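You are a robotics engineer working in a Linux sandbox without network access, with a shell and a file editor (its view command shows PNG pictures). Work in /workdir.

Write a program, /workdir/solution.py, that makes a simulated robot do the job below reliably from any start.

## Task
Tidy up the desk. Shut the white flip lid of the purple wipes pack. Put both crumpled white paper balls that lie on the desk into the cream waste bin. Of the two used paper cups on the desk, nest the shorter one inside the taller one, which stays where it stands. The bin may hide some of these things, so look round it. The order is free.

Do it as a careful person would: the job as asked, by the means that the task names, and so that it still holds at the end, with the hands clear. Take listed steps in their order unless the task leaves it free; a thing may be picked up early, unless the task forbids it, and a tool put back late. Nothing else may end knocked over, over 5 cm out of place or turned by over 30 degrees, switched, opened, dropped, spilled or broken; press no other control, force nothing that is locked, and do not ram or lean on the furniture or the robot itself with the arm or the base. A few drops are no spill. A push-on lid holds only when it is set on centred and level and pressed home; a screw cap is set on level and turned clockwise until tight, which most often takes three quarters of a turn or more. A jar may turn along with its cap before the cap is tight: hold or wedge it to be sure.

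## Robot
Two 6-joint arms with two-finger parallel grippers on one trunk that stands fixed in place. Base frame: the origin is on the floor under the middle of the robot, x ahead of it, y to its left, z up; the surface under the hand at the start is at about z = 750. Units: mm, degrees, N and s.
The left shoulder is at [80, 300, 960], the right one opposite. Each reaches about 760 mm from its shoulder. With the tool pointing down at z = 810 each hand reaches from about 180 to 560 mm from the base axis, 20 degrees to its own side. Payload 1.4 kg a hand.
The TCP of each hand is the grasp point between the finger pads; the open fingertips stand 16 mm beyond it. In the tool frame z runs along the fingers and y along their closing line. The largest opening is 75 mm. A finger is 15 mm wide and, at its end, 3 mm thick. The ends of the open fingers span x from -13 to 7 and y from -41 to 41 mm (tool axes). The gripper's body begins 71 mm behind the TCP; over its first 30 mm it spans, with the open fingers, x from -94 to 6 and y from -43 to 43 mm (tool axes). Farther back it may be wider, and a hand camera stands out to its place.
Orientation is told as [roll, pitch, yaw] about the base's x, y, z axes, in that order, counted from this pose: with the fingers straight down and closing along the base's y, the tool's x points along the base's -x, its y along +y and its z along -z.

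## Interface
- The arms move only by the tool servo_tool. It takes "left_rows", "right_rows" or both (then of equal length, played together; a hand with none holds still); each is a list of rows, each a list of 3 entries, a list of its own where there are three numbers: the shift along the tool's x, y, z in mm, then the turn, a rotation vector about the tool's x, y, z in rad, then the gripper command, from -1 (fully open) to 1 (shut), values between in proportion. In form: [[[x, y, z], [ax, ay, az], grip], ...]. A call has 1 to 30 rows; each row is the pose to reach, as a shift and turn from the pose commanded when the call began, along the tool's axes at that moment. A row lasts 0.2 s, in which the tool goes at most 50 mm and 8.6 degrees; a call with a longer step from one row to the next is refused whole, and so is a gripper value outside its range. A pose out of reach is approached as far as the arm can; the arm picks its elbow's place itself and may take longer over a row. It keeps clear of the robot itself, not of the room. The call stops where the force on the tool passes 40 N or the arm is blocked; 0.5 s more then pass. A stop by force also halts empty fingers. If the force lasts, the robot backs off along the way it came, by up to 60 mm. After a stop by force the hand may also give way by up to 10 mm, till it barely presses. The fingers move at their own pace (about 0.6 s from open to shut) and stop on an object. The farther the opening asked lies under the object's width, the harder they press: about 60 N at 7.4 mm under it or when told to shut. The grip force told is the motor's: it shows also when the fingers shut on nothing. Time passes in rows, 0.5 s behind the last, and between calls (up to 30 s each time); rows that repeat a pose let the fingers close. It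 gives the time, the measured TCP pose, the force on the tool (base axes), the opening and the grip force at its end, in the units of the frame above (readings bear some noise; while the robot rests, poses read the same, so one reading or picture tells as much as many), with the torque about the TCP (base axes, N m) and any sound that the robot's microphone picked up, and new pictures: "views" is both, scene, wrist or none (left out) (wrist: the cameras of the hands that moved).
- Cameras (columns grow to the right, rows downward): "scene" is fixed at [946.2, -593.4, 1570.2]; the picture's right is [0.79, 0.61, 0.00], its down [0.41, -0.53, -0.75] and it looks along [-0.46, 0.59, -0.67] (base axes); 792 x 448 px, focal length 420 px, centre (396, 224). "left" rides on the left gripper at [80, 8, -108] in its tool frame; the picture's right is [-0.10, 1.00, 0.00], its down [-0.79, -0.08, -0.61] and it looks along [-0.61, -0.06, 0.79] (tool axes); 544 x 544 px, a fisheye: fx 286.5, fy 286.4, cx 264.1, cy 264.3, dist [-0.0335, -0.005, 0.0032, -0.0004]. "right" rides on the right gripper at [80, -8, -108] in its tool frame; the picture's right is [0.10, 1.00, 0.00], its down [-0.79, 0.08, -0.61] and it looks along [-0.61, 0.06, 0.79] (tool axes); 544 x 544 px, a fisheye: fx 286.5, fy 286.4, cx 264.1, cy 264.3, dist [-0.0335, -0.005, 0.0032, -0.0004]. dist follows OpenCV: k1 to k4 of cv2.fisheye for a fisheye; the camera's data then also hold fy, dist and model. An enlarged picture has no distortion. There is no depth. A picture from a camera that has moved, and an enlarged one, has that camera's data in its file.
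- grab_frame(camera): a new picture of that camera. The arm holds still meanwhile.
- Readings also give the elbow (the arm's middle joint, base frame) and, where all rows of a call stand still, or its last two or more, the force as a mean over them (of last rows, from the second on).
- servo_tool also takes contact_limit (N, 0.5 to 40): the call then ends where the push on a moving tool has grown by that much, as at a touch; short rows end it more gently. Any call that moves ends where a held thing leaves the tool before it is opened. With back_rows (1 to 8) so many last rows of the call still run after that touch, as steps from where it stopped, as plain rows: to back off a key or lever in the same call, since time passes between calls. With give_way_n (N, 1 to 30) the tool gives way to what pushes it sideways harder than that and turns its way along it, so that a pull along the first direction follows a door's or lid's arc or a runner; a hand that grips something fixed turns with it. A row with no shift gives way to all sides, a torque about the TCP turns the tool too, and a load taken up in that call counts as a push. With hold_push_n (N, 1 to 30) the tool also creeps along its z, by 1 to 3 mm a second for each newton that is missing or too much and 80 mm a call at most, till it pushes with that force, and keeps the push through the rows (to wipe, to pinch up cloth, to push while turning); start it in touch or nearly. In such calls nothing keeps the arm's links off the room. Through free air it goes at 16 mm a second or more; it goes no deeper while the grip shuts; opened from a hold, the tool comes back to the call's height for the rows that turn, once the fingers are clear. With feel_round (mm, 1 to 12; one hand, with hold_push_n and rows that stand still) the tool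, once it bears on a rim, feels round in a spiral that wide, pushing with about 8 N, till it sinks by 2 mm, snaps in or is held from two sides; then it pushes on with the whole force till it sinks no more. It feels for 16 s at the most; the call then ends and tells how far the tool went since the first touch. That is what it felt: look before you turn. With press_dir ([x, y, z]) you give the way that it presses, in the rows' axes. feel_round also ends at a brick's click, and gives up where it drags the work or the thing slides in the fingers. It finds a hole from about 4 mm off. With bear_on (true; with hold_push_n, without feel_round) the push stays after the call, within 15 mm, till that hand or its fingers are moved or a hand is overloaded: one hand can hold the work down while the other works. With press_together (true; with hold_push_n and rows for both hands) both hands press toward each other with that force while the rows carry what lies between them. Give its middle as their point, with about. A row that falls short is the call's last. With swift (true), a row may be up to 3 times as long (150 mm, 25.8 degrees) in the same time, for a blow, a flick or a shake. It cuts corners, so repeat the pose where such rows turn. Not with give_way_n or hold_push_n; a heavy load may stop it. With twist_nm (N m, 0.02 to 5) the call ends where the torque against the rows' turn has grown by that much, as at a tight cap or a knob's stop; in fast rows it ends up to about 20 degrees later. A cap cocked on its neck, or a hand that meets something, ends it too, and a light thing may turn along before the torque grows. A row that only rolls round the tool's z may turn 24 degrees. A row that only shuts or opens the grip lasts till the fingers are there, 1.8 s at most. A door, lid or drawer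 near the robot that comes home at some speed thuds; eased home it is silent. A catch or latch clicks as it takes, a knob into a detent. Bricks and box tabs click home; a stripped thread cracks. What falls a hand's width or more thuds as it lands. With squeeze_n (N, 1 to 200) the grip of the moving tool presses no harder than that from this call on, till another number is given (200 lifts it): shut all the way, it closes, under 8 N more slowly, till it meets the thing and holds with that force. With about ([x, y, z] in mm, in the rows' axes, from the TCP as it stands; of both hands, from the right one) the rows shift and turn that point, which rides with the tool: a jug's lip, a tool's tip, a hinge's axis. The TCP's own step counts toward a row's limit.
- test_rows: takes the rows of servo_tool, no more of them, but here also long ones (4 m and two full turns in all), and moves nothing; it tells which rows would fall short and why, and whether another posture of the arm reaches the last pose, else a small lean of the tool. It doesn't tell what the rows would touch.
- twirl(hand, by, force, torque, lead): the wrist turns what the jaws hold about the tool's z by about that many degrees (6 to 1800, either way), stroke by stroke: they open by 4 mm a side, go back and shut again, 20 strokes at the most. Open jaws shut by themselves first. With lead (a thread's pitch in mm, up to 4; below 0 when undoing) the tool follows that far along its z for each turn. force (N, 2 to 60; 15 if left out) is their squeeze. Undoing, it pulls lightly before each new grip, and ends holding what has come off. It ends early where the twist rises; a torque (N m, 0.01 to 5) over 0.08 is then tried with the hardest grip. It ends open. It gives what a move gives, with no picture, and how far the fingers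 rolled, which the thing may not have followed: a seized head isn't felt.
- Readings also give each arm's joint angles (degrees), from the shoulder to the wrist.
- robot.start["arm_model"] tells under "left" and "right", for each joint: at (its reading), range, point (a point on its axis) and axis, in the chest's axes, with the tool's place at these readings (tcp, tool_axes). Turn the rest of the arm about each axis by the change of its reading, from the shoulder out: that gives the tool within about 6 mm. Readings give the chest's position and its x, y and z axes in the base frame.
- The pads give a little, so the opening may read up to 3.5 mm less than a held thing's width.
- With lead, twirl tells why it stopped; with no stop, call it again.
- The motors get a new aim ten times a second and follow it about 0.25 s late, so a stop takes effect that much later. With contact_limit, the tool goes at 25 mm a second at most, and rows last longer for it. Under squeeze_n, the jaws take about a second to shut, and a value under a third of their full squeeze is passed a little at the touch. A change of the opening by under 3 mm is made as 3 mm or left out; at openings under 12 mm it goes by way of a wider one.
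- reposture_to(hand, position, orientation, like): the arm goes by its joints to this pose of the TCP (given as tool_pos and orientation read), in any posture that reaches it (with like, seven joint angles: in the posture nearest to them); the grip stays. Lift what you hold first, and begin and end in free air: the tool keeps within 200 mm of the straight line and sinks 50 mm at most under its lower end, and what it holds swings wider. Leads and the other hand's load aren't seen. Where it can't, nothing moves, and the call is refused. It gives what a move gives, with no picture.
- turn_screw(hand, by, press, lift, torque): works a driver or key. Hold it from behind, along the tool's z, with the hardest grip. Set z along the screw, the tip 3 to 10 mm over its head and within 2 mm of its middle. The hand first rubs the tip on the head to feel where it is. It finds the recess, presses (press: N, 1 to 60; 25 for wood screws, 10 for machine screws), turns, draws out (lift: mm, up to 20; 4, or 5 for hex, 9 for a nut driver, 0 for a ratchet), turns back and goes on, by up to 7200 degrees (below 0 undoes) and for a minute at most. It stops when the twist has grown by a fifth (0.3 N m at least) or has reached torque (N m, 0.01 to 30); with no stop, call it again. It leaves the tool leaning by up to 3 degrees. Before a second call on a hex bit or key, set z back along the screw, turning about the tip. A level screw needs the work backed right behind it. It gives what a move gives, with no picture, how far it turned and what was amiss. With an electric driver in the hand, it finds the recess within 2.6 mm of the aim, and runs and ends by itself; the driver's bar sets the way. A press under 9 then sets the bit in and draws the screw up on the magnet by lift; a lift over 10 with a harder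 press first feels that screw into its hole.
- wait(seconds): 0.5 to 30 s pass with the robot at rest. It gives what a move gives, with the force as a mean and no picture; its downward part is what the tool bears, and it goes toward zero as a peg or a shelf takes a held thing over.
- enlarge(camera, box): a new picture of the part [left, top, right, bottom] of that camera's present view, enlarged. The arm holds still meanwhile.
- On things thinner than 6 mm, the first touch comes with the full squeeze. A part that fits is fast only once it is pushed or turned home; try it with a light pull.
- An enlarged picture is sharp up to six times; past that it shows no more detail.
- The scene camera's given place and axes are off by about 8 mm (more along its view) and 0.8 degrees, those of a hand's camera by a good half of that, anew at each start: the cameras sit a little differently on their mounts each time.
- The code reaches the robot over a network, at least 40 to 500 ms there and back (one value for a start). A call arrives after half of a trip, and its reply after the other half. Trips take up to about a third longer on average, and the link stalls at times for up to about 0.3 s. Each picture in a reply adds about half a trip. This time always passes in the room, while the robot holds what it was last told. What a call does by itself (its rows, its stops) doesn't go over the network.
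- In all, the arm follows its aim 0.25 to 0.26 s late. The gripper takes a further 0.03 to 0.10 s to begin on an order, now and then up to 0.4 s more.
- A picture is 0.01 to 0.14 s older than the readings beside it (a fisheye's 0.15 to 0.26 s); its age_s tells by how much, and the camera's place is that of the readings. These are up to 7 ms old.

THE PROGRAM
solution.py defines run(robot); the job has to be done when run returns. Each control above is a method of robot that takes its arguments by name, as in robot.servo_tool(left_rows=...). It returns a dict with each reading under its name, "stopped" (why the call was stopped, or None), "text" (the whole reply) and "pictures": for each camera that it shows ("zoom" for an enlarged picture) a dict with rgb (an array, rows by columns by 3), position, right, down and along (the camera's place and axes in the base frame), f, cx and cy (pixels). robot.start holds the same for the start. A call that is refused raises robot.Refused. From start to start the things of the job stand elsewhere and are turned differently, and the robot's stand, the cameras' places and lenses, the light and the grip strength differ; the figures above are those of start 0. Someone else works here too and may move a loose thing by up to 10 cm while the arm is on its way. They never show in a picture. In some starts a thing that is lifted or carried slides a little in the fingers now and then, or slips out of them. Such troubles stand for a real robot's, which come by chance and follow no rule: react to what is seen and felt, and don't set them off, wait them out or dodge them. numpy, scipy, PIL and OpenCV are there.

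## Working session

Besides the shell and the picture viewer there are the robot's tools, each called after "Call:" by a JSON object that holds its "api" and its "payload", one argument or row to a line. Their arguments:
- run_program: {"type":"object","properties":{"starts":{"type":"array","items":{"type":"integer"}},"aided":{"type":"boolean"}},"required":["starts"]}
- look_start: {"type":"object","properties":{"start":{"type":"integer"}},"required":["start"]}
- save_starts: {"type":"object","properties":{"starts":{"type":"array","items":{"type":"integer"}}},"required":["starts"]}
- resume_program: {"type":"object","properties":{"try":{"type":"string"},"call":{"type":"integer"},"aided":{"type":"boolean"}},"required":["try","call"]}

Start 0 reads:
time: 0.0
left_tool_pos: [396.4, 300.6, 885.8]
left_orientation: [-0.4, 0.1, 0.1]
left_force: [-0.2, 0.8, 1.0]
left_wrist_torque: [0.0, -0.01, 0.01]
left_gripper_width: 74.9
left_gripper_force: 0.1
left_joint angles: [-0.3, 26.6, 0.0, 93.2, 60.2, 89.6, -0.3]
left_elbow: [198.0, 300.9, 1196.0]
right_tool_pos: [398.5, -300.5, 884.4]
right_orientation: [0.4, -0.3, -0.1]
right_force: [-0.4, -0.2, -0.3]
right_wrist_torque: [-0.01, 0.02, 0.01]
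right_gripper_width: 74.9
right_gripper_force: 0.0
right_joint angles: [-0.3, 26.8, 0.0, 93.2, 59.6, 89.5, -0.2]
right_elbow: [199.1, -301.0, 1196.0]
chest position: [-0.1, 0.1, 960.0]
chest axes: [[1.0, 0.0, 0.0], [0.0, 1.0, 0.0], [0.0, 0.0, 1.0]]
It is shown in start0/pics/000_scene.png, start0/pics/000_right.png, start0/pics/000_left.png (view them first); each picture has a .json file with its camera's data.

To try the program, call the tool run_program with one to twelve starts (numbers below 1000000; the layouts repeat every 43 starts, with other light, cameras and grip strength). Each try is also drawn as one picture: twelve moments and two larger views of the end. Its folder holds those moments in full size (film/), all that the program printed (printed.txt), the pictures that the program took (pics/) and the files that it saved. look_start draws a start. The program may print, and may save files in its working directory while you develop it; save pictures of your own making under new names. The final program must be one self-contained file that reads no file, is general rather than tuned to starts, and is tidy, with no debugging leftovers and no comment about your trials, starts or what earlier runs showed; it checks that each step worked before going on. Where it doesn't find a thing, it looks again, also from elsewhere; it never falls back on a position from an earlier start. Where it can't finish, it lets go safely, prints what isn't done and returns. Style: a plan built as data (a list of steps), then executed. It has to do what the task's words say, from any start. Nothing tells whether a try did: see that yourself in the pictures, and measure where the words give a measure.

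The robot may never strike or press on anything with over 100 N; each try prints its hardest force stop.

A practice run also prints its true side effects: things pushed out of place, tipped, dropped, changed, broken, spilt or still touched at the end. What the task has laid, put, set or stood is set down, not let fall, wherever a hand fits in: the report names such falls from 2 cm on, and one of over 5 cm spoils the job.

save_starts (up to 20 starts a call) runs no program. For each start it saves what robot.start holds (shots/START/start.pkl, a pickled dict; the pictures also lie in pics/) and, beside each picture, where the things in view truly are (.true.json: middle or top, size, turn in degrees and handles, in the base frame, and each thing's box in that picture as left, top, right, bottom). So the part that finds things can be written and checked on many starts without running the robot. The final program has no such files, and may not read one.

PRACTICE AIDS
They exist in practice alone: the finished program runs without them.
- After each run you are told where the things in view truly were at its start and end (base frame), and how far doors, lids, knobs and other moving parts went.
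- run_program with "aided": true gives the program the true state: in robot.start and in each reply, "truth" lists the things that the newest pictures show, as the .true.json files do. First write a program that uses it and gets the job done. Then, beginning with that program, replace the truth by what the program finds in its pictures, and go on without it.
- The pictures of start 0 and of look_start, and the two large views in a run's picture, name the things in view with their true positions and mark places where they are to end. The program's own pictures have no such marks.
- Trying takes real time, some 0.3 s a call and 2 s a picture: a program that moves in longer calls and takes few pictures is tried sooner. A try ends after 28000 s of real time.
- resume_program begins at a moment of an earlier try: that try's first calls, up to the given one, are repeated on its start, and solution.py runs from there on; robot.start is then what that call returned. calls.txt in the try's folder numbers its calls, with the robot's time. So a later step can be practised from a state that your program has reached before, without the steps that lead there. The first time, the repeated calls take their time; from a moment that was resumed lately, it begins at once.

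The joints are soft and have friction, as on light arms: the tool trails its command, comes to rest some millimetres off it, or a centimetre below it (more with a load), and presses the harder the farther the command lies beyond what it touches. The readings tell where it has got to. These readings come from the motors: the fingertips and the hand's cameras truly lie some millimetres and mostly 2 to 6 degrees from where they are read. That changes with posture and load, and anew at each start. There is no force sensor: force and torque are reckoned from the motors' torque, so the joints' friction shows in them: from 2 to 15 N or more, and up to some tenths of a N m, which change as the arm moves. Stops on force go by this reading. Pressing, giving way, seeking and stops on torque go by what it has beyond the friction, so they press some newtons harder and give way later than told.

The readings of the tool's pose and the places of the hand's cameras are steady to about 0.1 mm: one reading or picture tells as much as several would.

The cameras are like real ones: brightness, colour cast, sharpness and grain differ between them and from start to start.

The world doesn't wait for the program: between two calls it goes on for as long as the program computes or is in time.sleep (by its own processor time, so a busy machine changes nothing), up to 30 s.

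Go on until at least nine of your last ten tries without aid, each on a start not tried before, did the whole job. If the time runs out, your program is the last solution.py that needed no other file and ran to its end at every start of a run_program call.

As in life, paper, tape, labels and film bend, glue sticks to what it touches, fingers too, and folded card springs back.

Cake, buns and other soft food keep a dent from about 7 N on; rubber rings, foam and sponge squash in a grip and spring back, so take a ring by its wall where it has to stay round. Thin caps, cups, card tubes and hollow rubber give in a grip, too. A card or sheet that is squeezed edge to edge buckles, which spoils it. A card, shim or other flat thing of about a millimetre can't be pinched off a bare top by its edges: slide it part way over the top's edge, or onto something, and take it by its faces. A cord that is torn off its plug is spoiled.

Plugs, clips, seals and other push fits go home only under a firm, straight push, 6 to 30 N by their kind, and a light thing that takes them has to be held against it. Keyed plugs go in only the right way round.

```bash
cd /workdir; ls -laR . | head -50; cat start0/pics/*.json; nproc; free -g; python3 -c "import cv2, scipy, numpy; print(cv2.__version__, scipy.__version__, numpy.__version__)"; pip list 2>/dev/null
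```

```text
.:
total 16
drwxr-xr-x  4 agent agent 4096 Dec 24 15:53 .
drwxr-xr-x 22 root  root  4096 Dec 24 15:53 ..
drwxr-xr-x  2 agent agent 4096 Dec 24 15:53 pics
drwxr-xr-x  3 agent agent 4096 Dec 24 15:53 start0

./pics:
total 8
drwxr-xr-x 2 agent agent 4096 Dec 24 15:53 .
drwxr-xr-x 4 agent agent 4096 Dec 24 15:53 ..

./start0:
total 12
drwxr-xr-x 3 agent agent 4096 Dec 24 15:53 .
drwxr-xr-x 4 agent agent 4096 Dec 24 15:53 ..
drwxr-xr-x 2 agent agent 4096 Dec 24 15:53 pics

./start0/pics:
total 1180
drwxr-xr-x 2 agent agent   4096 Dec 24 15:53 .
drwxr-xr-x 3 agent agent   4096 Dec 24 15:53 ..
-rw-r--r-- 1 agent agent    273 Jan  1  1970 000_left.json
-rw-r--r-- 1 agent agent 305119 Jan  1  1970 000_left.png
-rw-r--r-- 1 agent agent    273 Jan  1  1970 000_right.json
-rw-r--r-- 1 agent agent 399886 Jan  1  1970 000_right.png
-rw-r--r-- 1 agent agent    194 Jan  1  1970 000_scene.json
-rw-r--r-- 1 agent agent 476628 Jan  1  1970 000_scene.png
{"position": [316.6, 309.7, 992.9], "right": [0.0963, 0.9953, -0.0057], "down": [0.787, -0.0727, 0.6127], "along": [0.6094, -0.0635, -0.7903], "f": 286.5, "cx": 264.1, "cy": 264.3, "fy": 286.4, "dist": [-0.0335, -0.005, 0.0032, -0.0004], "model": "fisheye", "age_s": 0.207}{"position": [317.6, -309.4, 992.5], "right": [-0.0971, 0.9952, 0.0081], "down": [0.7827, 0.0713, 0.6184], "along": [0.6149, 0.0664, -0.7858], "f": 286.5, "cx": 264.1, "cy": 264.3, "fy": 286.4, "dist": [-0.0335, -0.005, 0.0032, -0.0004], "model": "fisheye", "age_s": 0.199}{"position": [946.2, -593.4, 1570.2], "right": [0.7927, 0.6097, 0.0], "down": [0.4055, -0.5272, -0.7468], "along": [-0.4553, 0.592, -0.665], "f": 419.8, "cx": 396.0, "cy": 224.0, "age_s": 0.045}2
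               total        used        free      shared  buff/cache   available
Mem:               3           0           3           0           0           3
Swap:              0           0           0
4.12.0 1.16.1 2.3.5
```

View /workdir/start0/pics/000_scene.png

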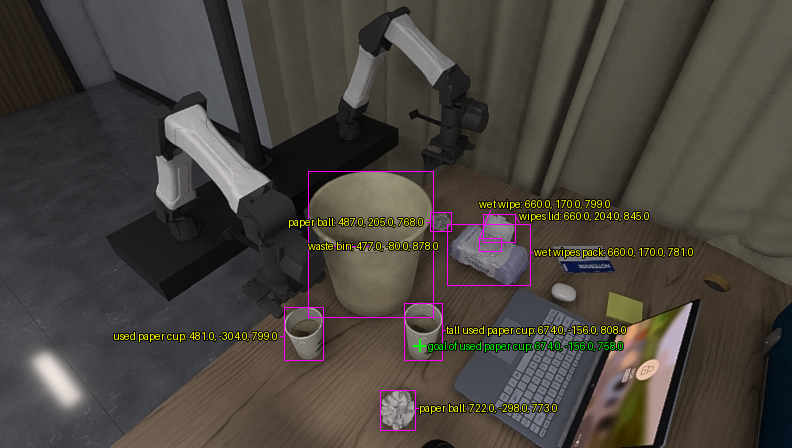

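View /workdir/start0/pics/000_right.png

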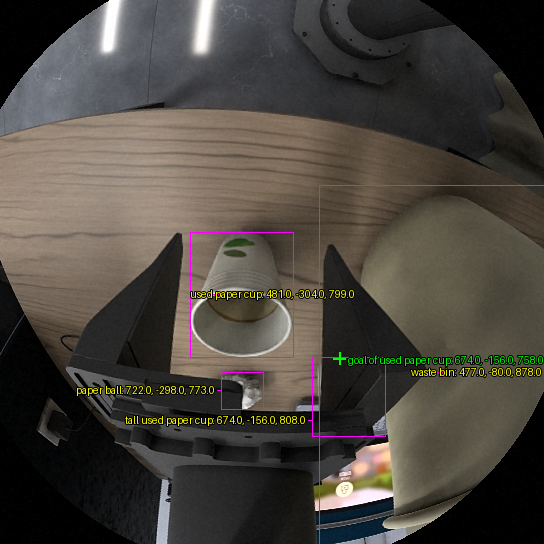

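View /workdir/start0/pics/000_left.png

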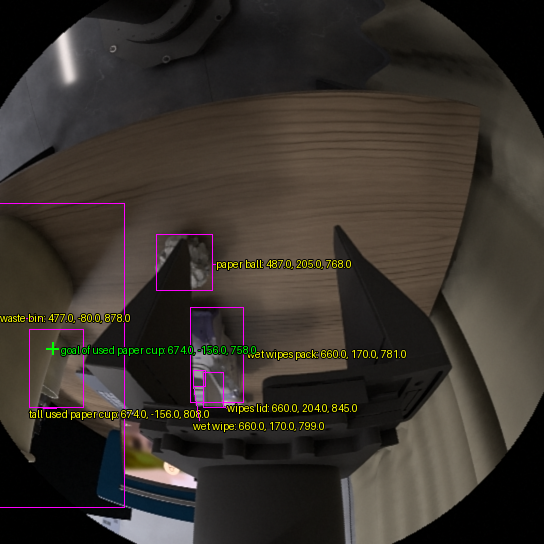

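Call:
{"api": "save_starts", "payload": {
  "starts": [0,1,2,3,4,5,6,7,8,9,10,11,12,13,14,15,16,17,18,19]
}}

```text
shots/0: start.pkl, pics/000_scene.true.json, pics/000_right.true.json, pics/000_left.true.json
shots/1: start.pkl, pics/000_scene.true.json, pics/000_right.true.json, pics/000_left.true.json
shots/2: start.pkl, pics/000_scene.true.json, pics/000_right.true.json, pics/000_left.true.json
shots/3: start.pkl, pics/000_scene.true.json, pics/000_right.true.json, pics/000_left.true.json
shots/4: start.pkl, pics/000_scene.true.json, pics/000_right.true.json, pics/000_left.true.json
shots/5: start.pkl, pics/000_scene.true.json, pics/000_right.true.json, pics/000_left.true.json
shots/6: start.pkl, pics/000_scene.true.json, pics/000_right.true.json, pics/000_left.true.json
shots/7: start.pkl, pics/000_scene.true.json, pics/000_right.true.json, pics/000_left.true.json
shots/8: start.pkl, pics/000_scene.true.json, pics/000_right.true.json, pics/000_left.true.json
shots/9: start.pkl, pics/000_scene.true.json, pics/000_right.true.json, pics/000_left.true.json
shots/10: start.pkl, pics/000_scene.true.json, pics/000_right.true.json, pics/000_left.true.json
shots/11: start.pkl, pics/000_scene.true.json, pics/000_right.true.json, pics/000_left.true.json
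shots/12: start.pkl, pics/000_scene.true.json, pics/000_right.true.json, pics/000_left.true.json
shots/13: start.pkl, pics/000_scene.true.json, pics/000_right.true.json, pics/000_left.true.json
shots/14: start.pkl, pics/000_scene.true.json, pics/000_right.true.json, pics/000_left.true.json
shots/15: start.pkl, pics/000_scene.true.json, pics/000_right.true.json, pics/000_left.true.json
shots/16: start.pkl, pics/000_scene.true.json, pics/000_right.true.json, pics/000_left.true.json
shots/17: start.pkl, pics/000_scene.true.json, pics/000_right.true.json, pics/000_left.true.json
shots/18: start.pkl, pics/000_scene.true.json, pics/000_right.true.json, pics/000_left.true.json
shots/19: start.pkl, pics/000_scene.true.json, pics/000_right.true.json, pics/000_left.true.json
```

```bash
cd /workdir; mkdir -p dev; cat > dev/mont.py <<'E'
import sys, cv2, numpy as np
def mont(ims, cols, out):
    h=max(i.shape[0] for i in ims); w=max(i.shape[1] for i in ims)
    rows=(len(ims)+cols-1)//cols
    M=np.zeros((rows*h,cols*w,3),np.uint8)
    for k,i in enumerate(ims):
        r,c=divmod(k,cols); M[r*h:r*h+i.shape[0],c*w:c*w+i.shape[1]]=i
    cv2.imwrite(out,M)
E
python3 -c "
import sys; sys.path.insert(0,'dev')
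from mont import *
for a in (0,10):
  ims=[]
  for s in range(a,a+10):
    i=cv2.imread(f'shots/{s}/pics/000_scene.png')[60:,130:730].copy()
    cv2.putText(i,str(s),(5,25),0,0.9,(0,255,255),2); ims.append(i)
  mont(ims,3,f'dev/m{a}.png')
"
```

```text
(no output)
```

View /workdir/dev/m0.png

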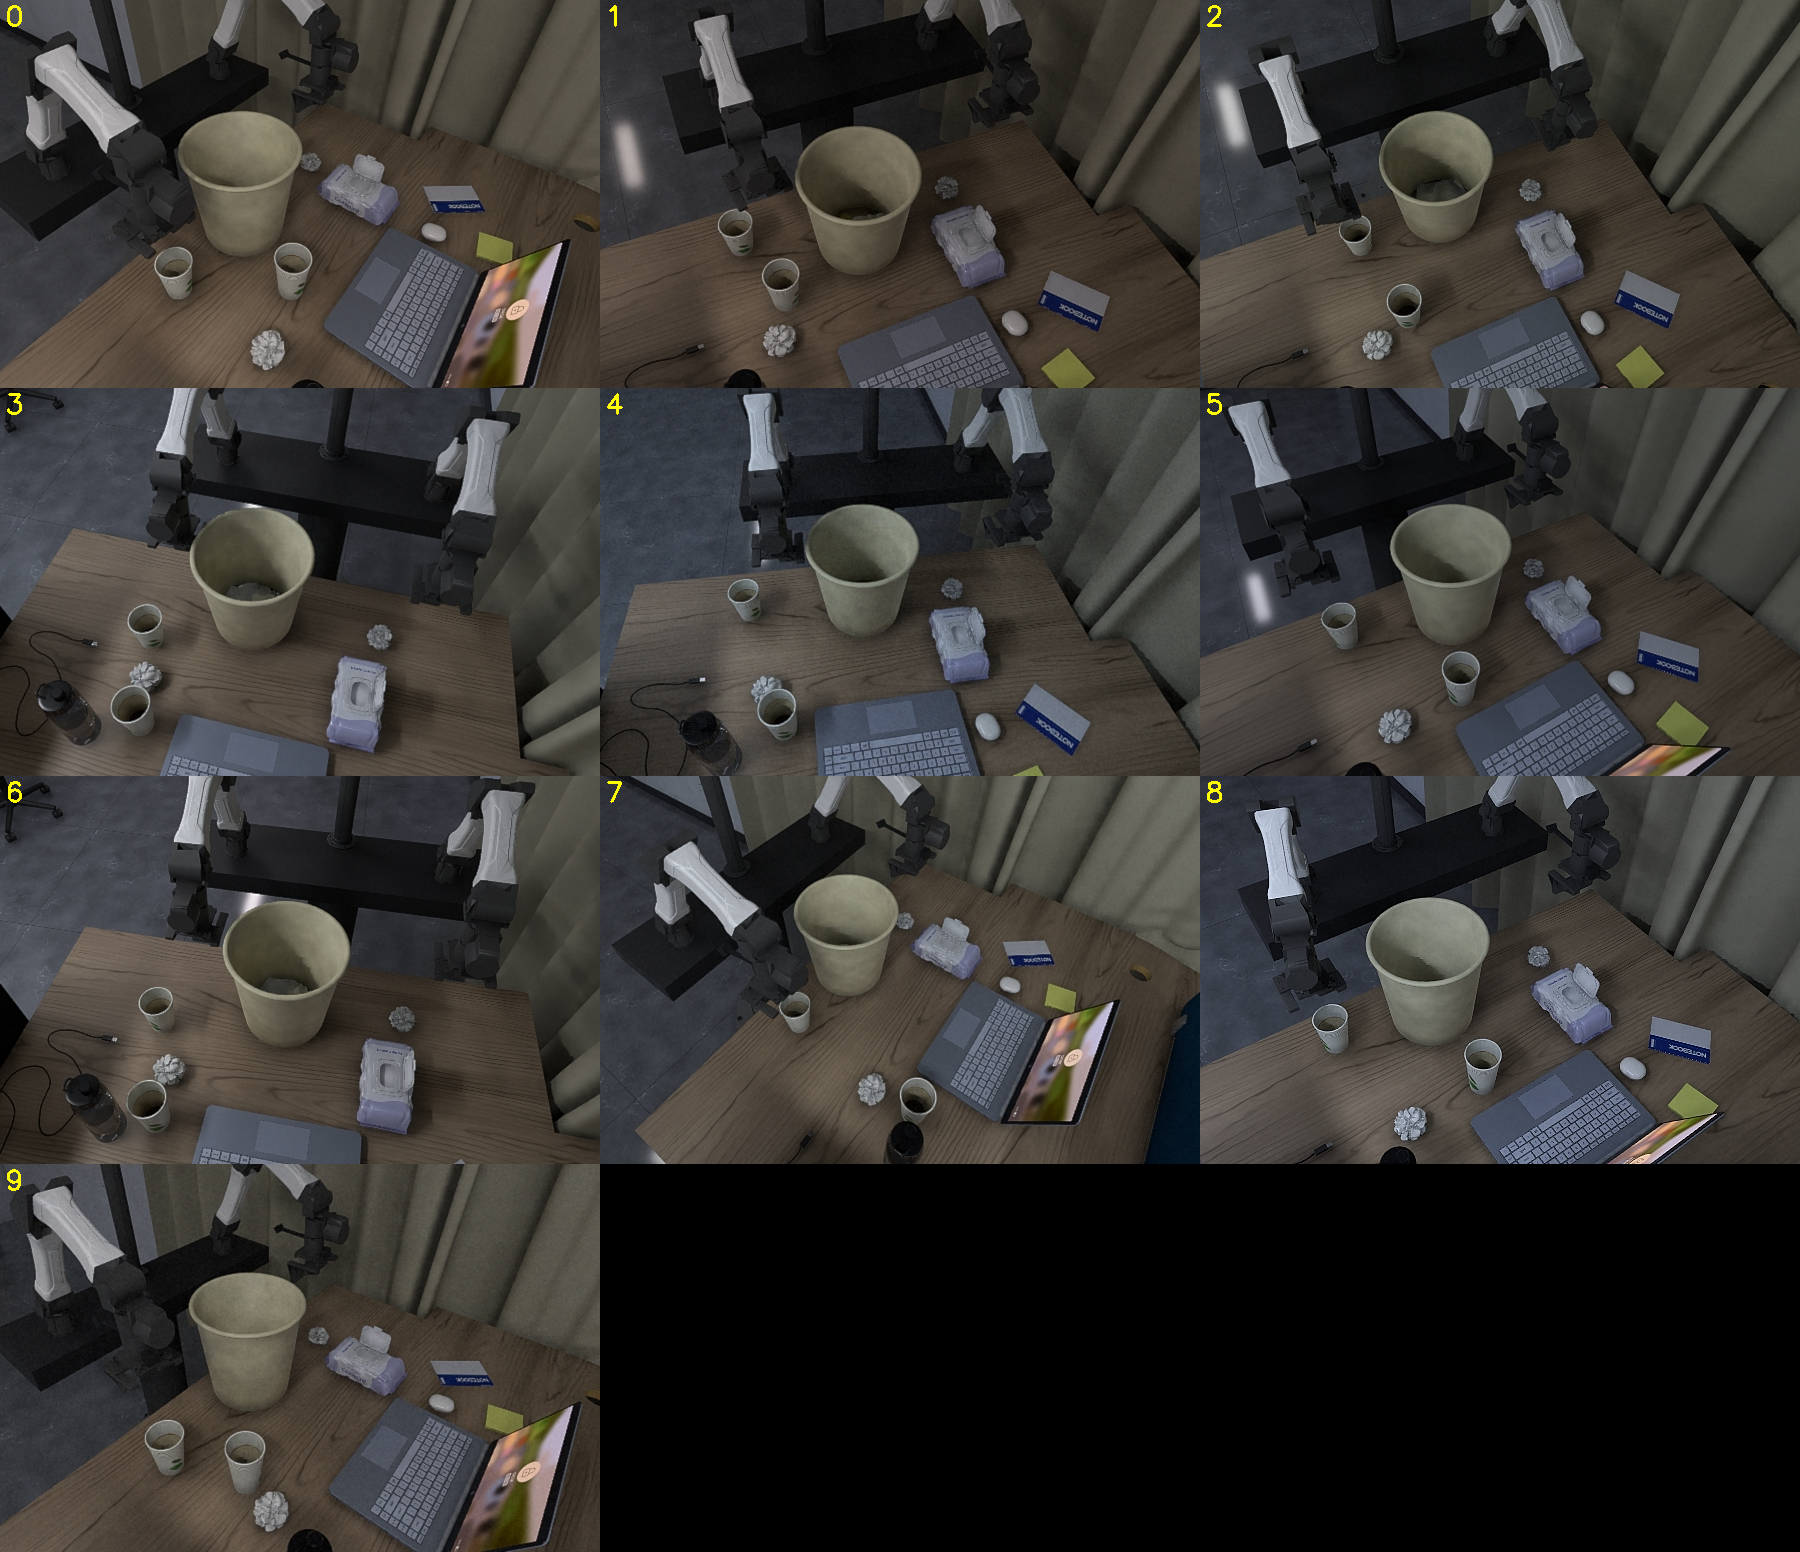

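View /workdir/dev/m10.png

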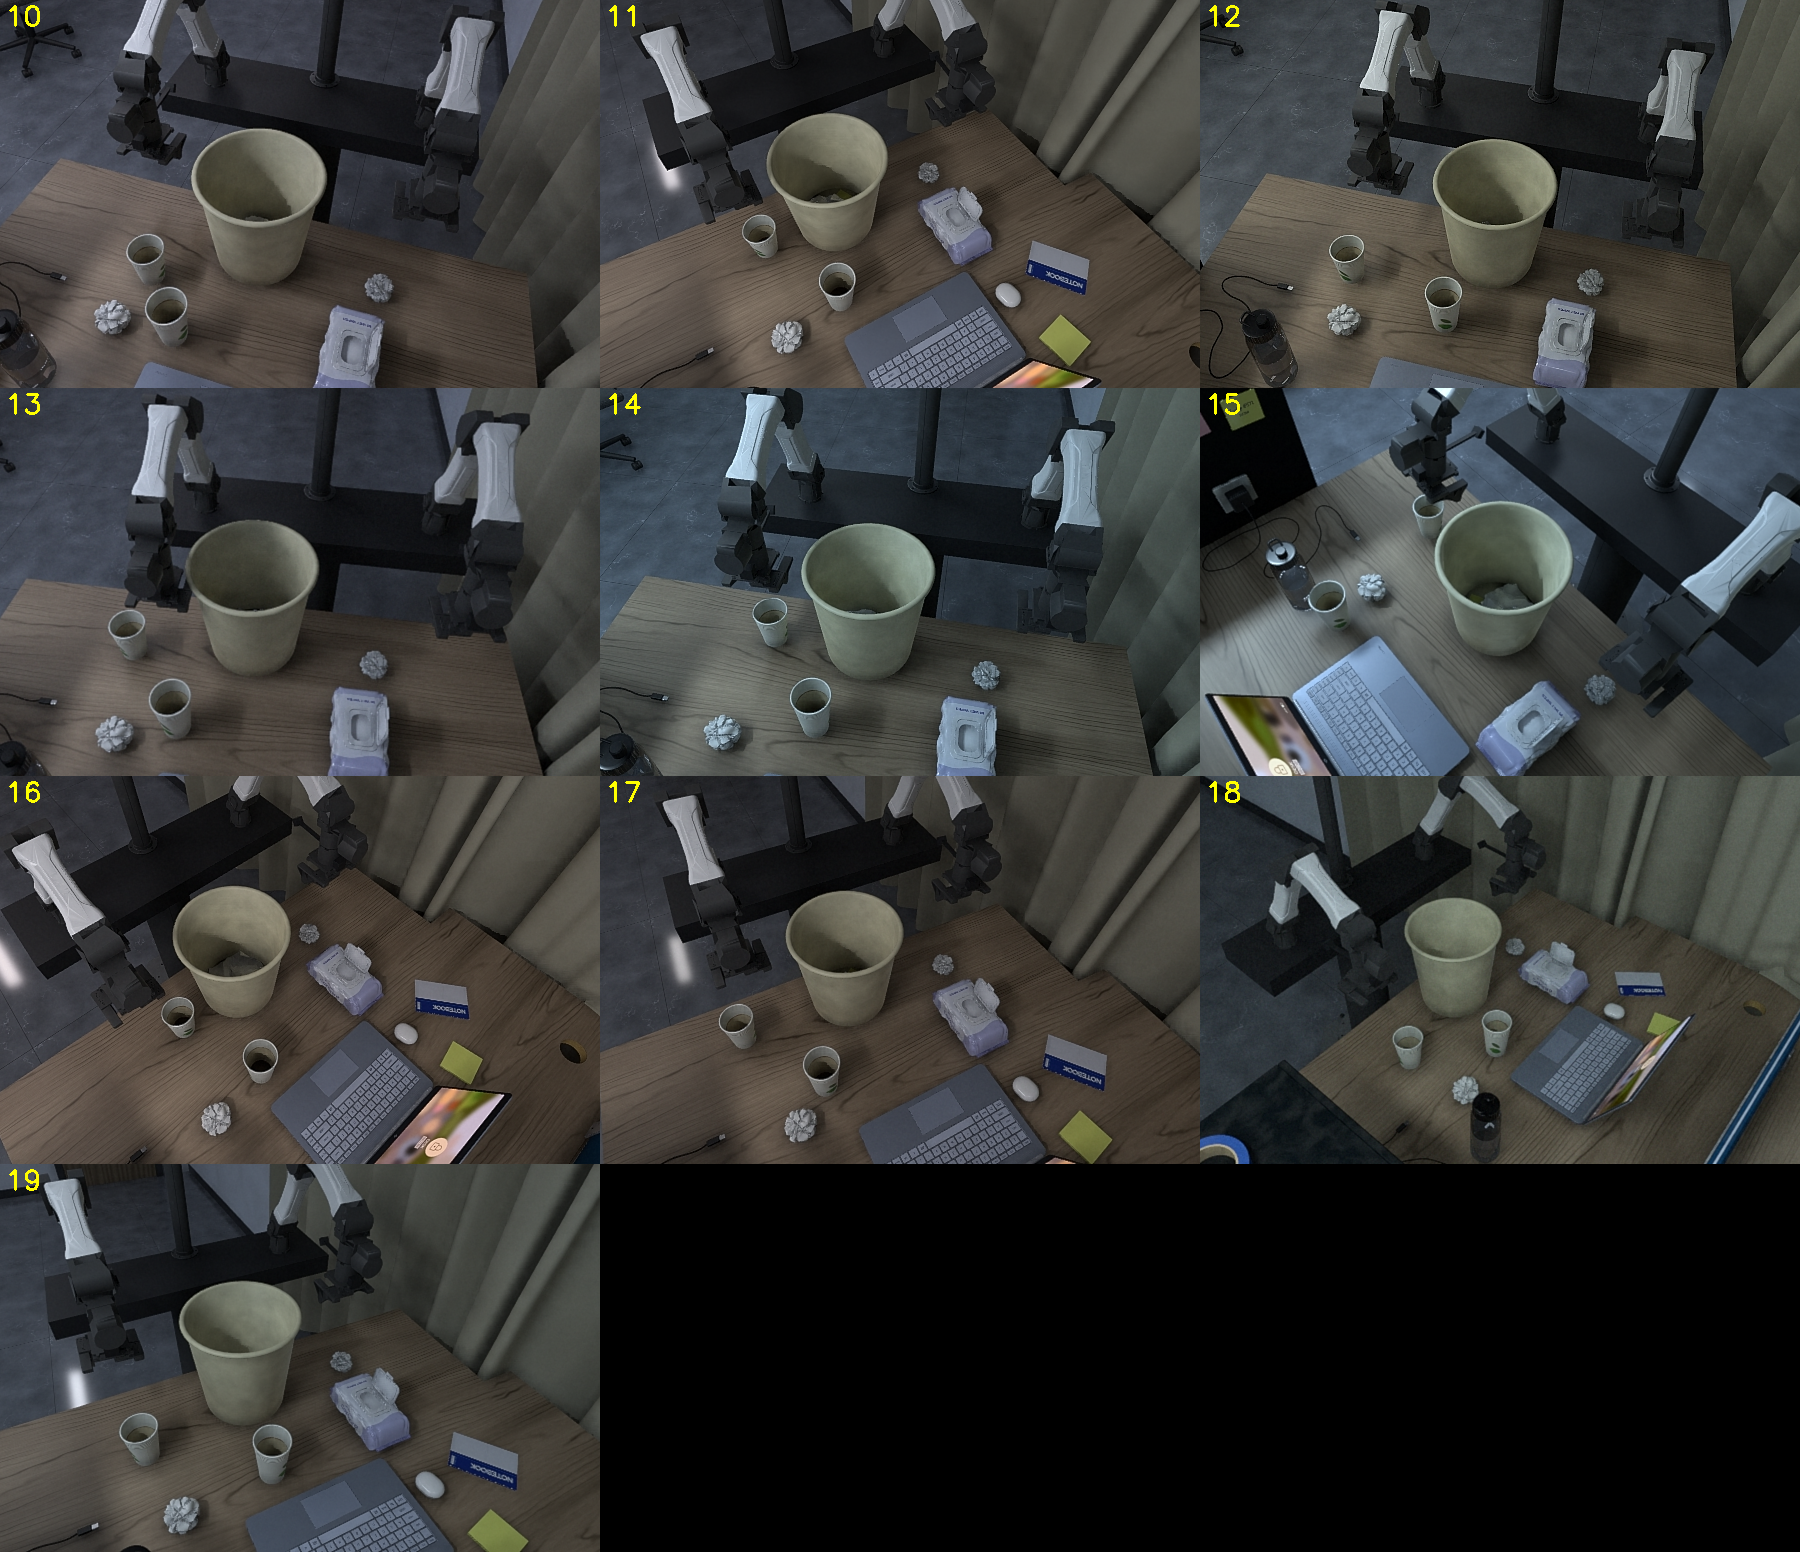

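```bash
cd /workdir; cat > dev/truth.py <<'E'
import json, pickle, glob, sys
def things(s):
    out={}
    for c in ('scene','left','right'):
        for t in json.load(open(f'/workdir/shots/{s}/pics/000_{c}.true.json'))['things']:
            k=(t['name'],tuple(t['centre']))
            out.setdefault(k,dict(t,seen=''))['seen']+=c[0]
    return list(out.values())
if __name__=='__main__':
  for s in map(int,sys.argv[1:]):
    d=pickle.load(open(f'/workdir/shots/{s}/start.pkl','rb'))
    print(s,'cam',d['pictures']['scene']['position'],round(d['pictures']['scene']['f']),d['left_tool_pos'],d['right_tool_pos'],d['chest position'])
    for t in sorted(things(s),key=lambda t:t['name']):
        if t['name']=='wet wipe': continue
        c=[int(x) for x in t['centre']]
        if t['name']=='wipes lid': print('   lid',c,t['pivot'],t['axis'],t['now'],t['handles'],t['seen'])
        elif t['name']=='paper ball': print('   ball',c,t.get('top_z'),t.get('size'),t['seen'])
        else: print('  ',t['name'],c,t.get('size'),t.get('yaw'),t.get('foot_top_z'),t['seen'])
E
python3 dev/truth.py 0 1 2 3 4 5 6 7
```

```text
0 cam [ 946.2 -593.4 1570.2] 420 [396.4, 300.6, 885.8] [398.5, -300.5, 884.4] [-0.1, 0.1, 960.0]
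   ball [722, -298, 773] 798.0 None slr
   ball [487, 205, 768] 791.0 None slr
   tall used paper cup [674, -156, 808] [74.0, 74.0, 115.0] 152.0 [750.0, 865.0] slr
   used paper cup [481, -304, 799] [74.0, 74.0, 98.0] 2.0 [750.0, 848.0] slr
   waste bin [477, -80, 878] [244.0, 240.0, 255.0] 95.0 [750.0, 1005.0] slr
   wet wipes pack [660, 170, 781] [98.0, 198.0, 62.0] -90.0 [750.0, 811.0] slr
   lid [660, 204, 845] [660.0, 199.0, 815.0] [-1.0, 0.0, 0.0] 100.0 [[660.0, 210.0, 877.0]] slr
1 cam [1268.4 -381.7 1987.3] 615 [394.9, 302.2, 890.9] [397.8, -299.2, 885.5] [-0.0, 0.1, 960.0]
   binned tissue [555, -97, 765] None None None slr
   charging plug [665, -519, 754] [38.0, 12.0, 8.0] 90.0 [750.0, 758.0] slr
   discarded note [506, -123, 754] None None None slr
   ball [722, -348, 773] 798.0 None slr
   ball [487, 155, 768] 791.0 None slr
   tall used paper cup [627, -309, 808] [74.0, 74.0, 115.0] 34.0 [750.0, 865.0] slr
   used paper cup [455, -365, 799] [74.0, 74.0, 98.0] 170.0 [750.0, 848.0] slr
   waste bin [539, -101, 878] [244.0, 240.0, 255.0] 177.0 [750.0, 1005.0] slr
   wet wipes pack [660, 120, 781] [98.0, 198.0, 62.0] -90.0 [750.0, 811.0] slr
   lid [660, 154, 845] [660.0, 149.0, 815.0] [-1.0, 0.0, 0.0] 100.0 [[660.0, 160.0, 877.0]] slr
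2 cam [1144.5 -264.6 2092.2] 584 [398.4, 299.3, 884.9] [396.6, -302.6, 884.5] [0.1, -0.1, 960.0]
   binned tissue [438, -20, 765] None None None slr
   charging plug [665, -469, 754] [38.0, 12.0, 8.0] 90.0 [750.0, 758.0] slr
   ball [722, -298, 773] 798.0 None slr
   ball [487, 205, 768] 791.0 None slr
   tall used paper cup [681, -212, 808] [74.0, 74.0, 115.0] -33.0 [750.0, 865.0] slr
   used paper cup [460, -260, 799] [74.0, 74.0, 98.0] -123.0 [750.0, 848.0] slr
   waste bin [441, -36, 878] [244.0, 240.0, 255.0] -97.0 [750.0, 1005.0] slr
   wet wipes pack [660, 170, 781] [98.0, 198.0, 62.0] -90.0 [750.0, 811.0] slr
   lid [660, 204, 845] [660.0, 199.0, 815.0] [-1.0, 0.0, 0.0] 100.0 [[660.0, 210.0, 877.0]] slr
3 cam [1072.6   46.4 1782.8] 477 [397.8, 299.6, 886.2] [397.6, -298.9, 885.1] [0.0, 0.0, 960.0]
   binned tissue [480, -114, 765] None None None slr
   charging plug [665, -469, 754] [38.0, 12.0, 8.0] 90.0 [750.0, 758.0] slr
   ball [722, -298, 773] 798.0 None slr
   ball [487, 205, 768] 791.0 None slr
   tall used paper cup [814, -273, 808] [74.0, 74.0, 115.0] 143.0 [750.0, 865.0] slr
   used paper cup [619, -328, 799] [74.0, 74.0, 98.0] -154.0 [750.0, 848.0] slr
   waste bin [495, -107, 878] [244.0, 240.0, 255.0] 5.0 [750.0, 1005.0] slr
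   wet wipes pack [660, 170, 781] [98.0, 198.0, 62.0] -90.0 [750.0, 811.0] slr
   lid [660, 204, 845] [660.0, 199.0, 815.0] [-1.0, 0.0, 0.0] 100.0 [[660.0, 210.0, 877.0]] slr
4 cam [1158.  -188.2 1684.2] 416 [399.1, 299.2, 885.4] [396.9, -302.8, 884.1] [-0.2, 0.2, 960.0]
   charging plug [665, -519, 754] [38.0, 12.0, 8.0] 90.0 [750.0, 758.0] slr
   ball [722, -348, 773] 798.0 None slr
   ball [487, 155, 768] 791.0 None slr
   tall used paper cup [804, -312, 808] [74.0, 74.0, 115.0] 174.0 [750.0, 865.0] slr
   used paper cup [483, -402, 799] [74.0, 74.0, 98.0] -152.0 [750.0, 848.0] slr
   waste bin [504, -99, 878] [244.0, 240.0, 255.0] -175.0 [750.0, 1005.0] slr
   wet wipes pack [660, 120, 781] [98.0, 198.0, 62.0] -90.0 [750.0, 811.0] slr
   lid [660, 154, 845] [660.0, 149.0, 815.0] [-1.0, 0.0, 0.0] 100.0 [[660.0, 160.0, 877.0]] slr
5 cam [1146.7 -288.3 1622.4] 422 [394.3, 301.3, 894.8] [396.7, -302.6, 884.2] [-0.1, 0.1, 959.9]
   charging plug [715, -419, 754] [38.0, 12.0, 8.0] 90.0 [750.0, 758.0] slr
   ball [772, -248, 773] 798.0 None slr
   ball [537, 255, 768] 791.0 None slr
   tall used paper cup [766, -95, 808] [74.0, 74.0, 115.0] -85.0 [750.0, 865.0] slr
   used paper cup [507, -274, 799] [74.0, 74.0, 98.0] 91.0 [750.0, 848.0] slr
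   waste bin [559, -8, 878] [244.0, 240.0, 255.0] 169.0 [750.0, 1005.0] slr
   wet wipes pack [710, 220, 781] [98.0, 198.0, 62.0] -90.0 [750.0, 811.0] slr
   lid [710, 254, 845] [710.0, 249.0, 815.0] [-1.0, 0.0, 0.0] 100.0 [[710.0, 260.0, 877.0]] slr
6 cam [1115.3   11.1 1754.1] 472 [398.1, 299.9, 886.8] [398.0, -300.6, 885.5] [0.1, -0.1, 959.9]
   binned tissue [497, -77, 765] None None None slr
   charging plug [665, -469, 754] [38.0, 12.0, 8.0] 90.0 [750.0, 758.0] slr
   ball [722, -298, 773] 798.0 None slr
   ball [487, 205, 768] 791.0 None slr
   tall used paper cup [824, -293, 808] [74.0, 74.0, 115.0] 13.0 [750.0, 865.0] slr
   used paper cup [599, -359, 799] [74.0, 74.0, 98.0] -27.0 [750.0, 848.0] slr
   waste bin [513, -76, 878] [244.0, 240.0, 255.0] -13.0 [750.0, 1005.0] slr
   wet wipes pack [660, 170, 781] [98.0, 198.0, 62.0] -90.0 [750.0, 811.0] slr
   lid [660, 204, 845] [660.0, 199.0, 815.0] [-1.0, 0.0, 0.0] 100.0 [[660.0, 210.0, 877.0]] slr
7 cam [ 894.3 -580.3 1699.4] 396 [397.4, 299.7, 885.6] [396.8, -298.6, 884.7] [0.0, -0.0, 960.1]
   charging plug [665, -469, 754] [38.0, 12.0, 8.0] 90.0 [750.0, 758.0] slr
   ball [722, -298, 773] 798.0 None slr
   ball [487, 205, 768] 791.0 None slr
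   tall used paper cup [825, -281, 808] [74.0, 74.0, 115.0] -102.0 [750.0, 865.0] slr
   used paper cup [458, -267, 799] [74.0, 74.0, 98.0] 45.0 [750.0, 848.0] slr
   waste bin [453, -44, 878] [244.0, 240.0, 255.0] 18.0 [750.0, 1005.0] slr
   wet wipes pack [660, 170, 781] [98.0, 198.0, 62.0] -90.0 [750.0, 811.0] slr
   lid [660, 204, 845] [660.0, 199.0, 815.0] [-1.0, 0.0, 0.0] 100.0 [[660.0, 210.0, 877.0]] slr
```

Call:
{"api": "save_starts", "payload": {
  "starts": [20,21,22,23,24,25,26,27,28,29,30,43,44,45,46,47,48,49,50,51]
}}

```text
shots/20: start.pkl, pics/000_scene.true.json, pics/000_right.true.json, pics/000_left.true.json
shots/21: start.pkl, pics/000_scene.true.json, pics/000_right.true.json, pics/000_left.true.json
shots/22: start.pkl, pics/000_scene.true.json, pics/000_right.true.json, pics/000_left.true.json
shots/23: start.pkl, pics/000_scene.true.json, pics/000_right.true.json, pics/000_left.true.json
shots/24: start.pkl, pics/000_scene.true.json, pics/000_right.true.json, pics/000_left.true.json
shots/25: start.pkl, pics/000_scene.true.json, pics/000_right.true.json, pics/000_left.true.json
shots/26: start.pkl, pics/000_scene.true.json, pics/000_right.true.json, pics/000_left.true.json
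shots/27: start.pkl, pics/000_scene.true.json, pics/000_right.true.json, pics/000_left.true.json
shots/28: start.pkl, pics/000_scene.true.json, pics/000_right.true.json, pics/000_left.true.json
shots/29: start.pkl, pics/000_scene.true.json, pics/000_right.true.json, pics/000_left.true.json
shots/30: start.pkl, pics/000_scene.true.json, pics/000_right.true.json, pics/000_left.true.json
shots/43: start.pkl, pics/000_scene.true.json, pics/000_right.true.json, pics/000_left.true.json
shots/44: start.pkl, pics/000_scene.true.json, pics/000_right.true.json, pics/000_left.true.json
shots/45: start.pkl, pics/000_scene.true.json, pics/000_right.true.json, pics/000_left.true.json
shots/46: start.pkl, pics/000_scene.true.json, pics/000_right.true.json, pics/000_left.true.json
shots/47: start.pkl, pics/000_scene.true.json, pics/000_right.true.json, pics/000_left.true.json
shots/48: start.pkl, pics/000_scene.true.json, pics/000_right.true.json, pics/000_left.true.json
shots/49: start.pkl, pics/000_scene.true.json, pics/000_right.true.json, pics/000_left.true.json
shots/50: start.pkl, pics/000_scene.true.json, pics/000_right.true.json, pics/000_left.true.json
shots/51: start.pkl, pics/000_scene.true.json, pics/000_right.true.json, pics/000_left.true.json
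```

```bash
cd /workdir; cat > dev/table.py <<'E'
import sys,pickle,os
sys.path.insert(0,'/workdir/dev')
from truth import things
import numpy as np
for s in sorted(map(int,os.listdir('/workdir/shots'))):
    if len(sys.argv)>1 and str(s) not in sys.argv[1:]: continue
    d=pickle.load(open(f'/workdir/shots/{s}/start.pkl','rb'))
    T=things(s)
    g=lambda n:[t for t in T if t['name']==n]
    f=lambda t:'(%d,%d)'%tuple(t['centre'][:2])
    lid=g('wipes lid')[0]
    print(s,'cam',d['pictures']['scene']['position'].round().astype(int),'bin',f(g('waste bin')[0]),'S',f(g('used paper cup')[0]),'T',f(g('tall used paper cup')[0]),'balls',*[f(t) for t in g('paper ball')],'pack',f(g('wet wipes pack')[0]),g('wet wipes pack')[0]['yaw'],lid['now'],g('waste bin')[0]['foot_top_z'][0])
E
python3 dev/table.py
```

```text
0 cam [ 946 -593 1570] bin (477,-80) S (481,-304) T (674,-156) balls (722,-298) (487,205) pack (660,170) -90.0 100.0 750.0
1 cam [1268 -382 1987] bin (539,-101) S (455,-365) T (627,-309) balls (722,-348) (487,155) pack (660,120) -90.0 100.0 750.0
2 cam [1144 -265 2092] bin (441,-36) S (460,-260) T (681,-212) balls (722,-298) (487,205) pack (660,170) -90.0 100.0 750.0
3 cam [1073   46 1783] bin (495,-107) S (619,-328) T (814,-273) balls (722,-298) (487,205) pack (660,170) -90.0 100.0 750.0
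4 cam [1158 -188 1684] bin (504,-99) S (483,-402) T (804,-312) balls (722,-348) (487,155) pack (660,120) -90.0 100.0 750.0
5 cam [1147 -288 1622] bin (559,-8) S (507,-274) T (766,-95) balls (772,-248) (537,255) pack (710,220) -90.0 100.0 750.0
6 cam [1115   11 1754] bin (513,-76) S (599,-359) T (824,-293) balls (722,-298) (487,205) pack (660,170) -90.0 100.0 750.0
7 cam [ 894 -580 1699] bin (453,-44) S (458,-267) T (825,-281) balls (722,-298) (487,205) pack (660,170) -90.0 100.0 750.0
8 cam [1272 -570 1888] bin (486,-162) S (445,-394) T (712,-169) balls (722,-348) (487,155) pack (660,120) -90.0 100.0 750.0
9 cam [1024 -624 1510] bin (503,-56) S (535,-347) T (687,-276) balls (772,-298) (537,205) pack (710,170) -90.0 100.0 750.0
10 cam [1127  179 1682] bin (511,-23) S (647,-226) T (757,-123) balls (772,-248) (537,255) pack (710,220) -90.0 100.0 750.0
11 cam [1047 -258 1720] bin (490,-79) S (489,-268) T (693,-161) balls (722,-298) (487,205) pack (660,170) -90.0 100.0 750.0
12 cam [1329  129 1938] bin (457,-32) S (592,-334) T (659,-91) balls (722,-298) (487,205) pack (660,170) -90.0 100.0 750.0
13 cam [1057  -11 1697] bin (400,-118) S (465,-382) T (628,-238) balls (672,-348) (437,155) pack (610,120) -90.0 100.0 750.0
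14 cam [1115   81 1692] bin (445,-60) S (468,-278) T (661,-128) balls (722,-298) (487,205) pack (660,170) -90.0 100.0 750.0
15 cam [ 876  346 1759] bin (487,-13) S (453,-311) T (775,-236) balls (672,-248) (437,255) pack (610,220) -90.0 100.0 750.0
16 cam [ 948 -349 1756] bin (480,-50) S (488,-231) T (701,-155) balls (722,-298) (487,205) pack (660,170) -90.0 100.0 750.0
17 cam [1096 -298 1682] bin (504,-69) S (510,-353) T (706,-218) balls (772,-298) (537,205) pack (710,170) -90.0 100.0 750.0
18 cam [1376 -981 2097] bin (515,-54) S (590,-317) T (738,-137) balls (772,-298) (537,205) pack (710,170) -90.0 100.0 750.0
19 cam [1202 -264 1562] bin (524,-20) S (598,-282) T (750,-50) balls (772,-248) (537,255) pack (710,220) -90.0 100.0 750.0
20 cam [1120   40 1704] bin (482,-18) S (587,-252) T (732,-47) balls (772,-248) (537,255) pack (710,220) -90.0 100.0 750.0
21 cam [ 938 -447 1760] bin (480,-100) S (578,-449) T (621,-275) balls (722,-348) (487,155) pack (660,120) -90.0 100.0 750.0
22 cam [1018  236 1723] bin (513,-130) S (612,-410) T (720,-250) balls (722,-348) (487,155) pack (660,120) -90.0 100.0 750.0
23 cam [1025   42 1742] bin (443,-32) S (410,-358) T (672,-202) balls (722,-298) (487,205) pack (660,170) -90.0 100.0 750.0
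24 cam [1002 -269 1721] bin (483,-31) S (389,-223) T (670,-200) balls (672,-298) (437,205) pack (610,170) -90.0 100.0 750.0
25 cam [ 884 -406 1728] bin (444,18) S (543,-285) T (671,-51) balls (722,-248) (487,255) pack (660,220) -90.0 100.0 750.0
26 cam [1185 -608 1907] bin (464,-60) S (496,-407) T (704,-175) balls (722,-298) (487,205) pack (660,170) -90.0 100.0 750.0
27 cam [ 521 -606 1729] bin (444,-42) S (359,-340) T (631,-98) balls (672,-298) (437,205) pack (610,170) -90.0 100.0 750.0
28 cam [1060 -502 1555] bin (515,-24) S (543,-283) T (705,-106) balls (722,-298) (487,205) pack (660,170) -90.0 100.0 750.0
29 cam [1121 -403 1660] bin (490,-75) S (402,-307) T (825,-272) balls (722,-298) (487,205) pack (660,170) -90.0 100.0 750.0
30 cam [ 954 -507 1674] bin (503,-82) S (547,-411) T (710,-216) balls (772,-298) (537,205) pack (710,170) -90.0 100.0 750.0
43 cam [ 962 -526 1623] bin (477,-80) S (481,-304) T (674,-156) balls (722,-298) (487,205) pack (660,170) -90.0 100.0 750.0
44 cam [1019 -219 1773] bin (539,-101) S (455,-365) T (627,-309) balls (722,-348) (487,155) pack (660,120) -90.0 100.0 750.0
45 cam [ 887 -631 1578] bin (441,-36) S (460,-260) T (681,-212) balls (722,-298) (487,205) pack (660,170) -90.0 100.0 750.0
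46 cam [ 994 -675 1515] bin (495,-107) S (619,-328) T (814,-273) balls (722,-298) (487,205) pack (660,170) -90.0 100.0 750.0
47 cam [1020 -604 1584] bin (504,-99) S (483,-402) T (804,-312) balls (722,-348) (487,155) pack (660,120) -90.0 100.0 750.0
48 cam [1248 -564 1885] bin (559,-8) S (507,-274) T (766,-95) balls (772,-248) (537,255) pack (710,220) -90.0 100.0 750.0
49 cam [1009  300 1745] bin (513,-76) S (599,-359) T (824,-293) balls (722,-298) (487,205) pack (660,170) -90.0 100.0 750.0
50 cam [1138  -59 1762] bin (453,-44) S (458,-267) T (825,-281) balls (722,-298) (487,205) pack (660,170) -90.0 100.0 750.0
51 cam [1052 -119 1755] bin (486,-162) S (445,-394) T (712,-169) balls (722,-348) (487,155) pack (660,120) -90.0 100.0 750.0
```

```bash
cd /workdir; cat > dev/kin.py <<'E'
import numpy as np, pickle
from scipy.spatial.transform import Rotation as Rot
from scipy.optimize import least_squares
d=pickle.load(open('/workdir/shots/0/start.pkl','rb'))
class Arm:
    def __init__(s,m):
        idx=[0,1,3,4,5,6]
        s.at=np.array(m['at'])[idx]; s.rng=np.array(m['range'])[idx]
        s.pt=np.array(m['point'])[idx]+[0,0,960]; s.ax=np.array(m['axis'])[idx]
        s.ax/=np.linalg.norm(s.ax,axis=1)[:,None]
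        s.tcp=np.array(m['tcp'])+[0,0,960]; s.R0=Rot.from_matrix(np.array(m['tool_axes']).T).as_matrix()
    def fk(s,q):
        R=np.eye(3);t=np.zeros(3);pts=[]
        for i in range(6):
            pts.append(R@s.pt[i]+t)
            Ri=Rot.from_rotvec(s.ax[i]*np.radians(q[i]-s.at[i])).as_matrix()
            t=t+R@(s.pt[i]-Ri@s.pt[i]); R=R@Ri
        return R@s.tcp+t,R@s.R0,np.array(pts)
    def ik(s,p,R,q0=None):
        def f(q):
            pp,RR,_=s.fk(q); return np.r_[pp-p,200*Rot.from_matrix(RR@R.T).as_rotvec()]
        r=least_squares(f,s.at if q0 is None else q0,bounds=(s.rng[:,0],s.rng[:,1]))
        return r.x,np.linalg.norm(r.fun)
D=np.diag([-1.,1,-1])
def ori(yaw,tilt,roll=0):
    return Rot.from_euler('z',yaw,degrees=True).as_matrix()@Rot.from_euler('y',-tilt,degrees=True).as_matrix()@D@Rot.from_euler('z',roll,degrees=True).as_matrix()
R_=Arm(d['arm_model']['right']);L_=Arm(d['arm_model']['left'])
if __name__=='__main__':
    np.set_printoptions(precision=0,suppress=True)
    for z in (770,840,900,970,1050):
      for roll in (0,30,45,60,90):
        out=[]
        for tilt in (0,15,30,40,45,50,55,60,70,80,90):
            R=ori(0,tilt,roll); off=44*R[:,0]
            ok=[]
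            # planar analytic
            for x in range(150,900,5):
                p=np.array([x,0,z]); j4=p-44*R[:,0]-240.5*R[:,2]
                v=np.array([j4[0]-80,j4[2]-960]); dd=np.linalg.norm(v)
                a,b=264.0,252.2
                if dd>a+b-0.5 or dd<30: continue
                g=np.degrees(np.arccos((a*a+b*b-dd*dd)/(2*a*b)))
                up=np.degrees(np.arctan2(v[1],v[0]))+np.degrees(np.arccos((a*a+dd*dd-b*b)/(2*a*dd)))
                q2=90-up; q3=93.24+(100.5-g); q4=180-tilt-q2-q3
                if 2<=q3<=175 and abs(q4)<=88 and q2>-88: ok.append(x)
            out.append(f'{tilt}:{min(ok)}-{max(ok)}' if ok else f'{tilt}:-')
        print(z,roll,' '.join(out))
E
python3 dev/kin.py
python3 -c "
import cv2,sys
sys.path.insert(0,'dev')
from mont import *
ims=[cv2.imread(f'shots/{s}/pics/000_{c}.png') for s,c in ((7,'right'),(27,'right'),(15,'left'))]
ims=[np.clip(i*1.0/255,0,1)**0.6*255 for i in ims]
mont([i.astype(np.uint8) for i in ims],3,'dev/a.png')"
```

```text
770 0 0:150-545 15:170-610 30:240-675 40:285-715 45:305-730 50:325-750 55:340-765 60:365-780 70:465-800 80:555-810 90:635-815
770 30 0:150-555 15:175-615 30:245-680 40:290-720 45:310-735 50:325-755 55:340-770 60:375-780 70:470-800 80:560-810 90:640-810
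770 45 0:150-560 15:185-625 30:255-685 40:295-725 45:315-740 50:330-755 55:340-770 60:385-785 70:480-805 80:565-810 90:640-810
770 60 0:150-570 15:195-630 30:265-695 40:305-730 45:320-750 50:335-765 55:350-775 60:395-790 70:490-805 80:575-810 90:645-805
770 90 0:150-590 15:220-655 30:285-715 40:320-750 45:335-765 50:345-775 55:385-790 60:425-795 70:510-810 80:590-810 90:650-795
840 0 0:150-535 15:150-600 30:150-665 40:180-705 45:245-725 50:290-745 55:320-760 60:345-780 70:380-805 80:490-820 90:595-830
840 30 0:150-540 15:150-605 30:150-670 40:185-710 45:260-730 50:300-750 55:325-765 60:350-780 70:380-805 80:500-820 90:600-825
840 45 0:150-550 15:150-610 30:150-675 40:190-715 45:275-735 50:310-755 55:335-770 60:355-785 70:380-810 80:510-820 90:605-825
840 60 0:150-555 15:150-620 30:155-685 40:255-725 45:290-745 50:320-760 55:345-775 60:360-790 70:405-810 80:520-825 90:610-825
840 90 0:150-580 15:150-645 30:180-705 40:295-745 45:320-760 50:345-775 55:360-790 60:375-800 70:445-820 80:545-825 90:625-820
900 0 0:150-510 15:150-580 30:150-645 40:150-690 45:175-710 50:195-735 55:220-750 60:240-770 70:350-800 80:395-820 90:525-835
900 30 0:150-515 15:150-585 30:150-655 40:155-695 45:180-720 50:205-740 55:225-755 60:245-775 70:355-805 80:395-825 90:535-835
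900 45 0:150-525 15:150-595 30:150-660 40:160-705 45:185-725 50:210-745 55:230-760 60:250-780 70:365-805 80:400-825 90:545-835
900 60 0:150-535 15:150-605 30:150-670 40:175-710 45:195-730 50:220-750 55:240-770 60:310-785 70:375-810 80:410-825 90:560-830
900 90 0:150-555 15:150-625 30:150-690 40:200-735 45:220-750 50:240-770 55:315-785 60:350-800 70:390-820 80:470-830 90:580-830
970 0 0:150-455 15:150-545 30:150-615 40:150-665 45:150-685 50:150-710 55:170-730 60:200-750 70:250-785 80:285-815 90:390-830
970 30 0:150-460 15:150-555 30:150-625 40:150-670 45:150-695 50:150-715 55:180-735 60:210-755 70:255-790 80:290-815 90:395-830
970 45 0:150-465 15:150-560 30:150-630 40:150-675 45:150-700 50:160-720 55:190-740 60:215-760 70:260-795 80:290-820 90:395-830
970 60 0:150-475 15:150-570 30:150-640 40:150-685 45:150-710 50:175-730 55:200-750 60:225-770 70:265-800 80:360-820 90:400-835
970 90 0:155-500 15:150-595 30:150-665 40:150-710 45:175-730 50:200-750 55:225-770 60:250-785 70:285-810 80:385-825 90:470-835
1050 0 0:- 15:180-470 30:150-565 40:150-615 45:150-640 50:150-670 55:150-690 60:150-715 70:175-760 80:240-790 90:280-815
1050 30 0:- 15:185-475 30:150-570 40:150-625 45:150-650 50:150-675 55:150-700 60:150-720 70:185-760 80:245-795 90:280-820
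1050 45 0:- 15:190-485 30:150-580 40:150-630 45:150-655 50:150-680 55:150-705 60:150-730 70:195-770 80:250-800 90:285-820
1050 60 0:- 15:195-500 30:150-590 40:150-645 45:150-670 50:150-690 55:150-715 60:150-735 70:210-775 80:260-805 90:290-820
1050 90 0:- 15:210-525 30:160-620 40:150-670 45:150-695 50:150-715 55:150-735 60:180-755 70:235-790 80:275-815 90:300-825
```

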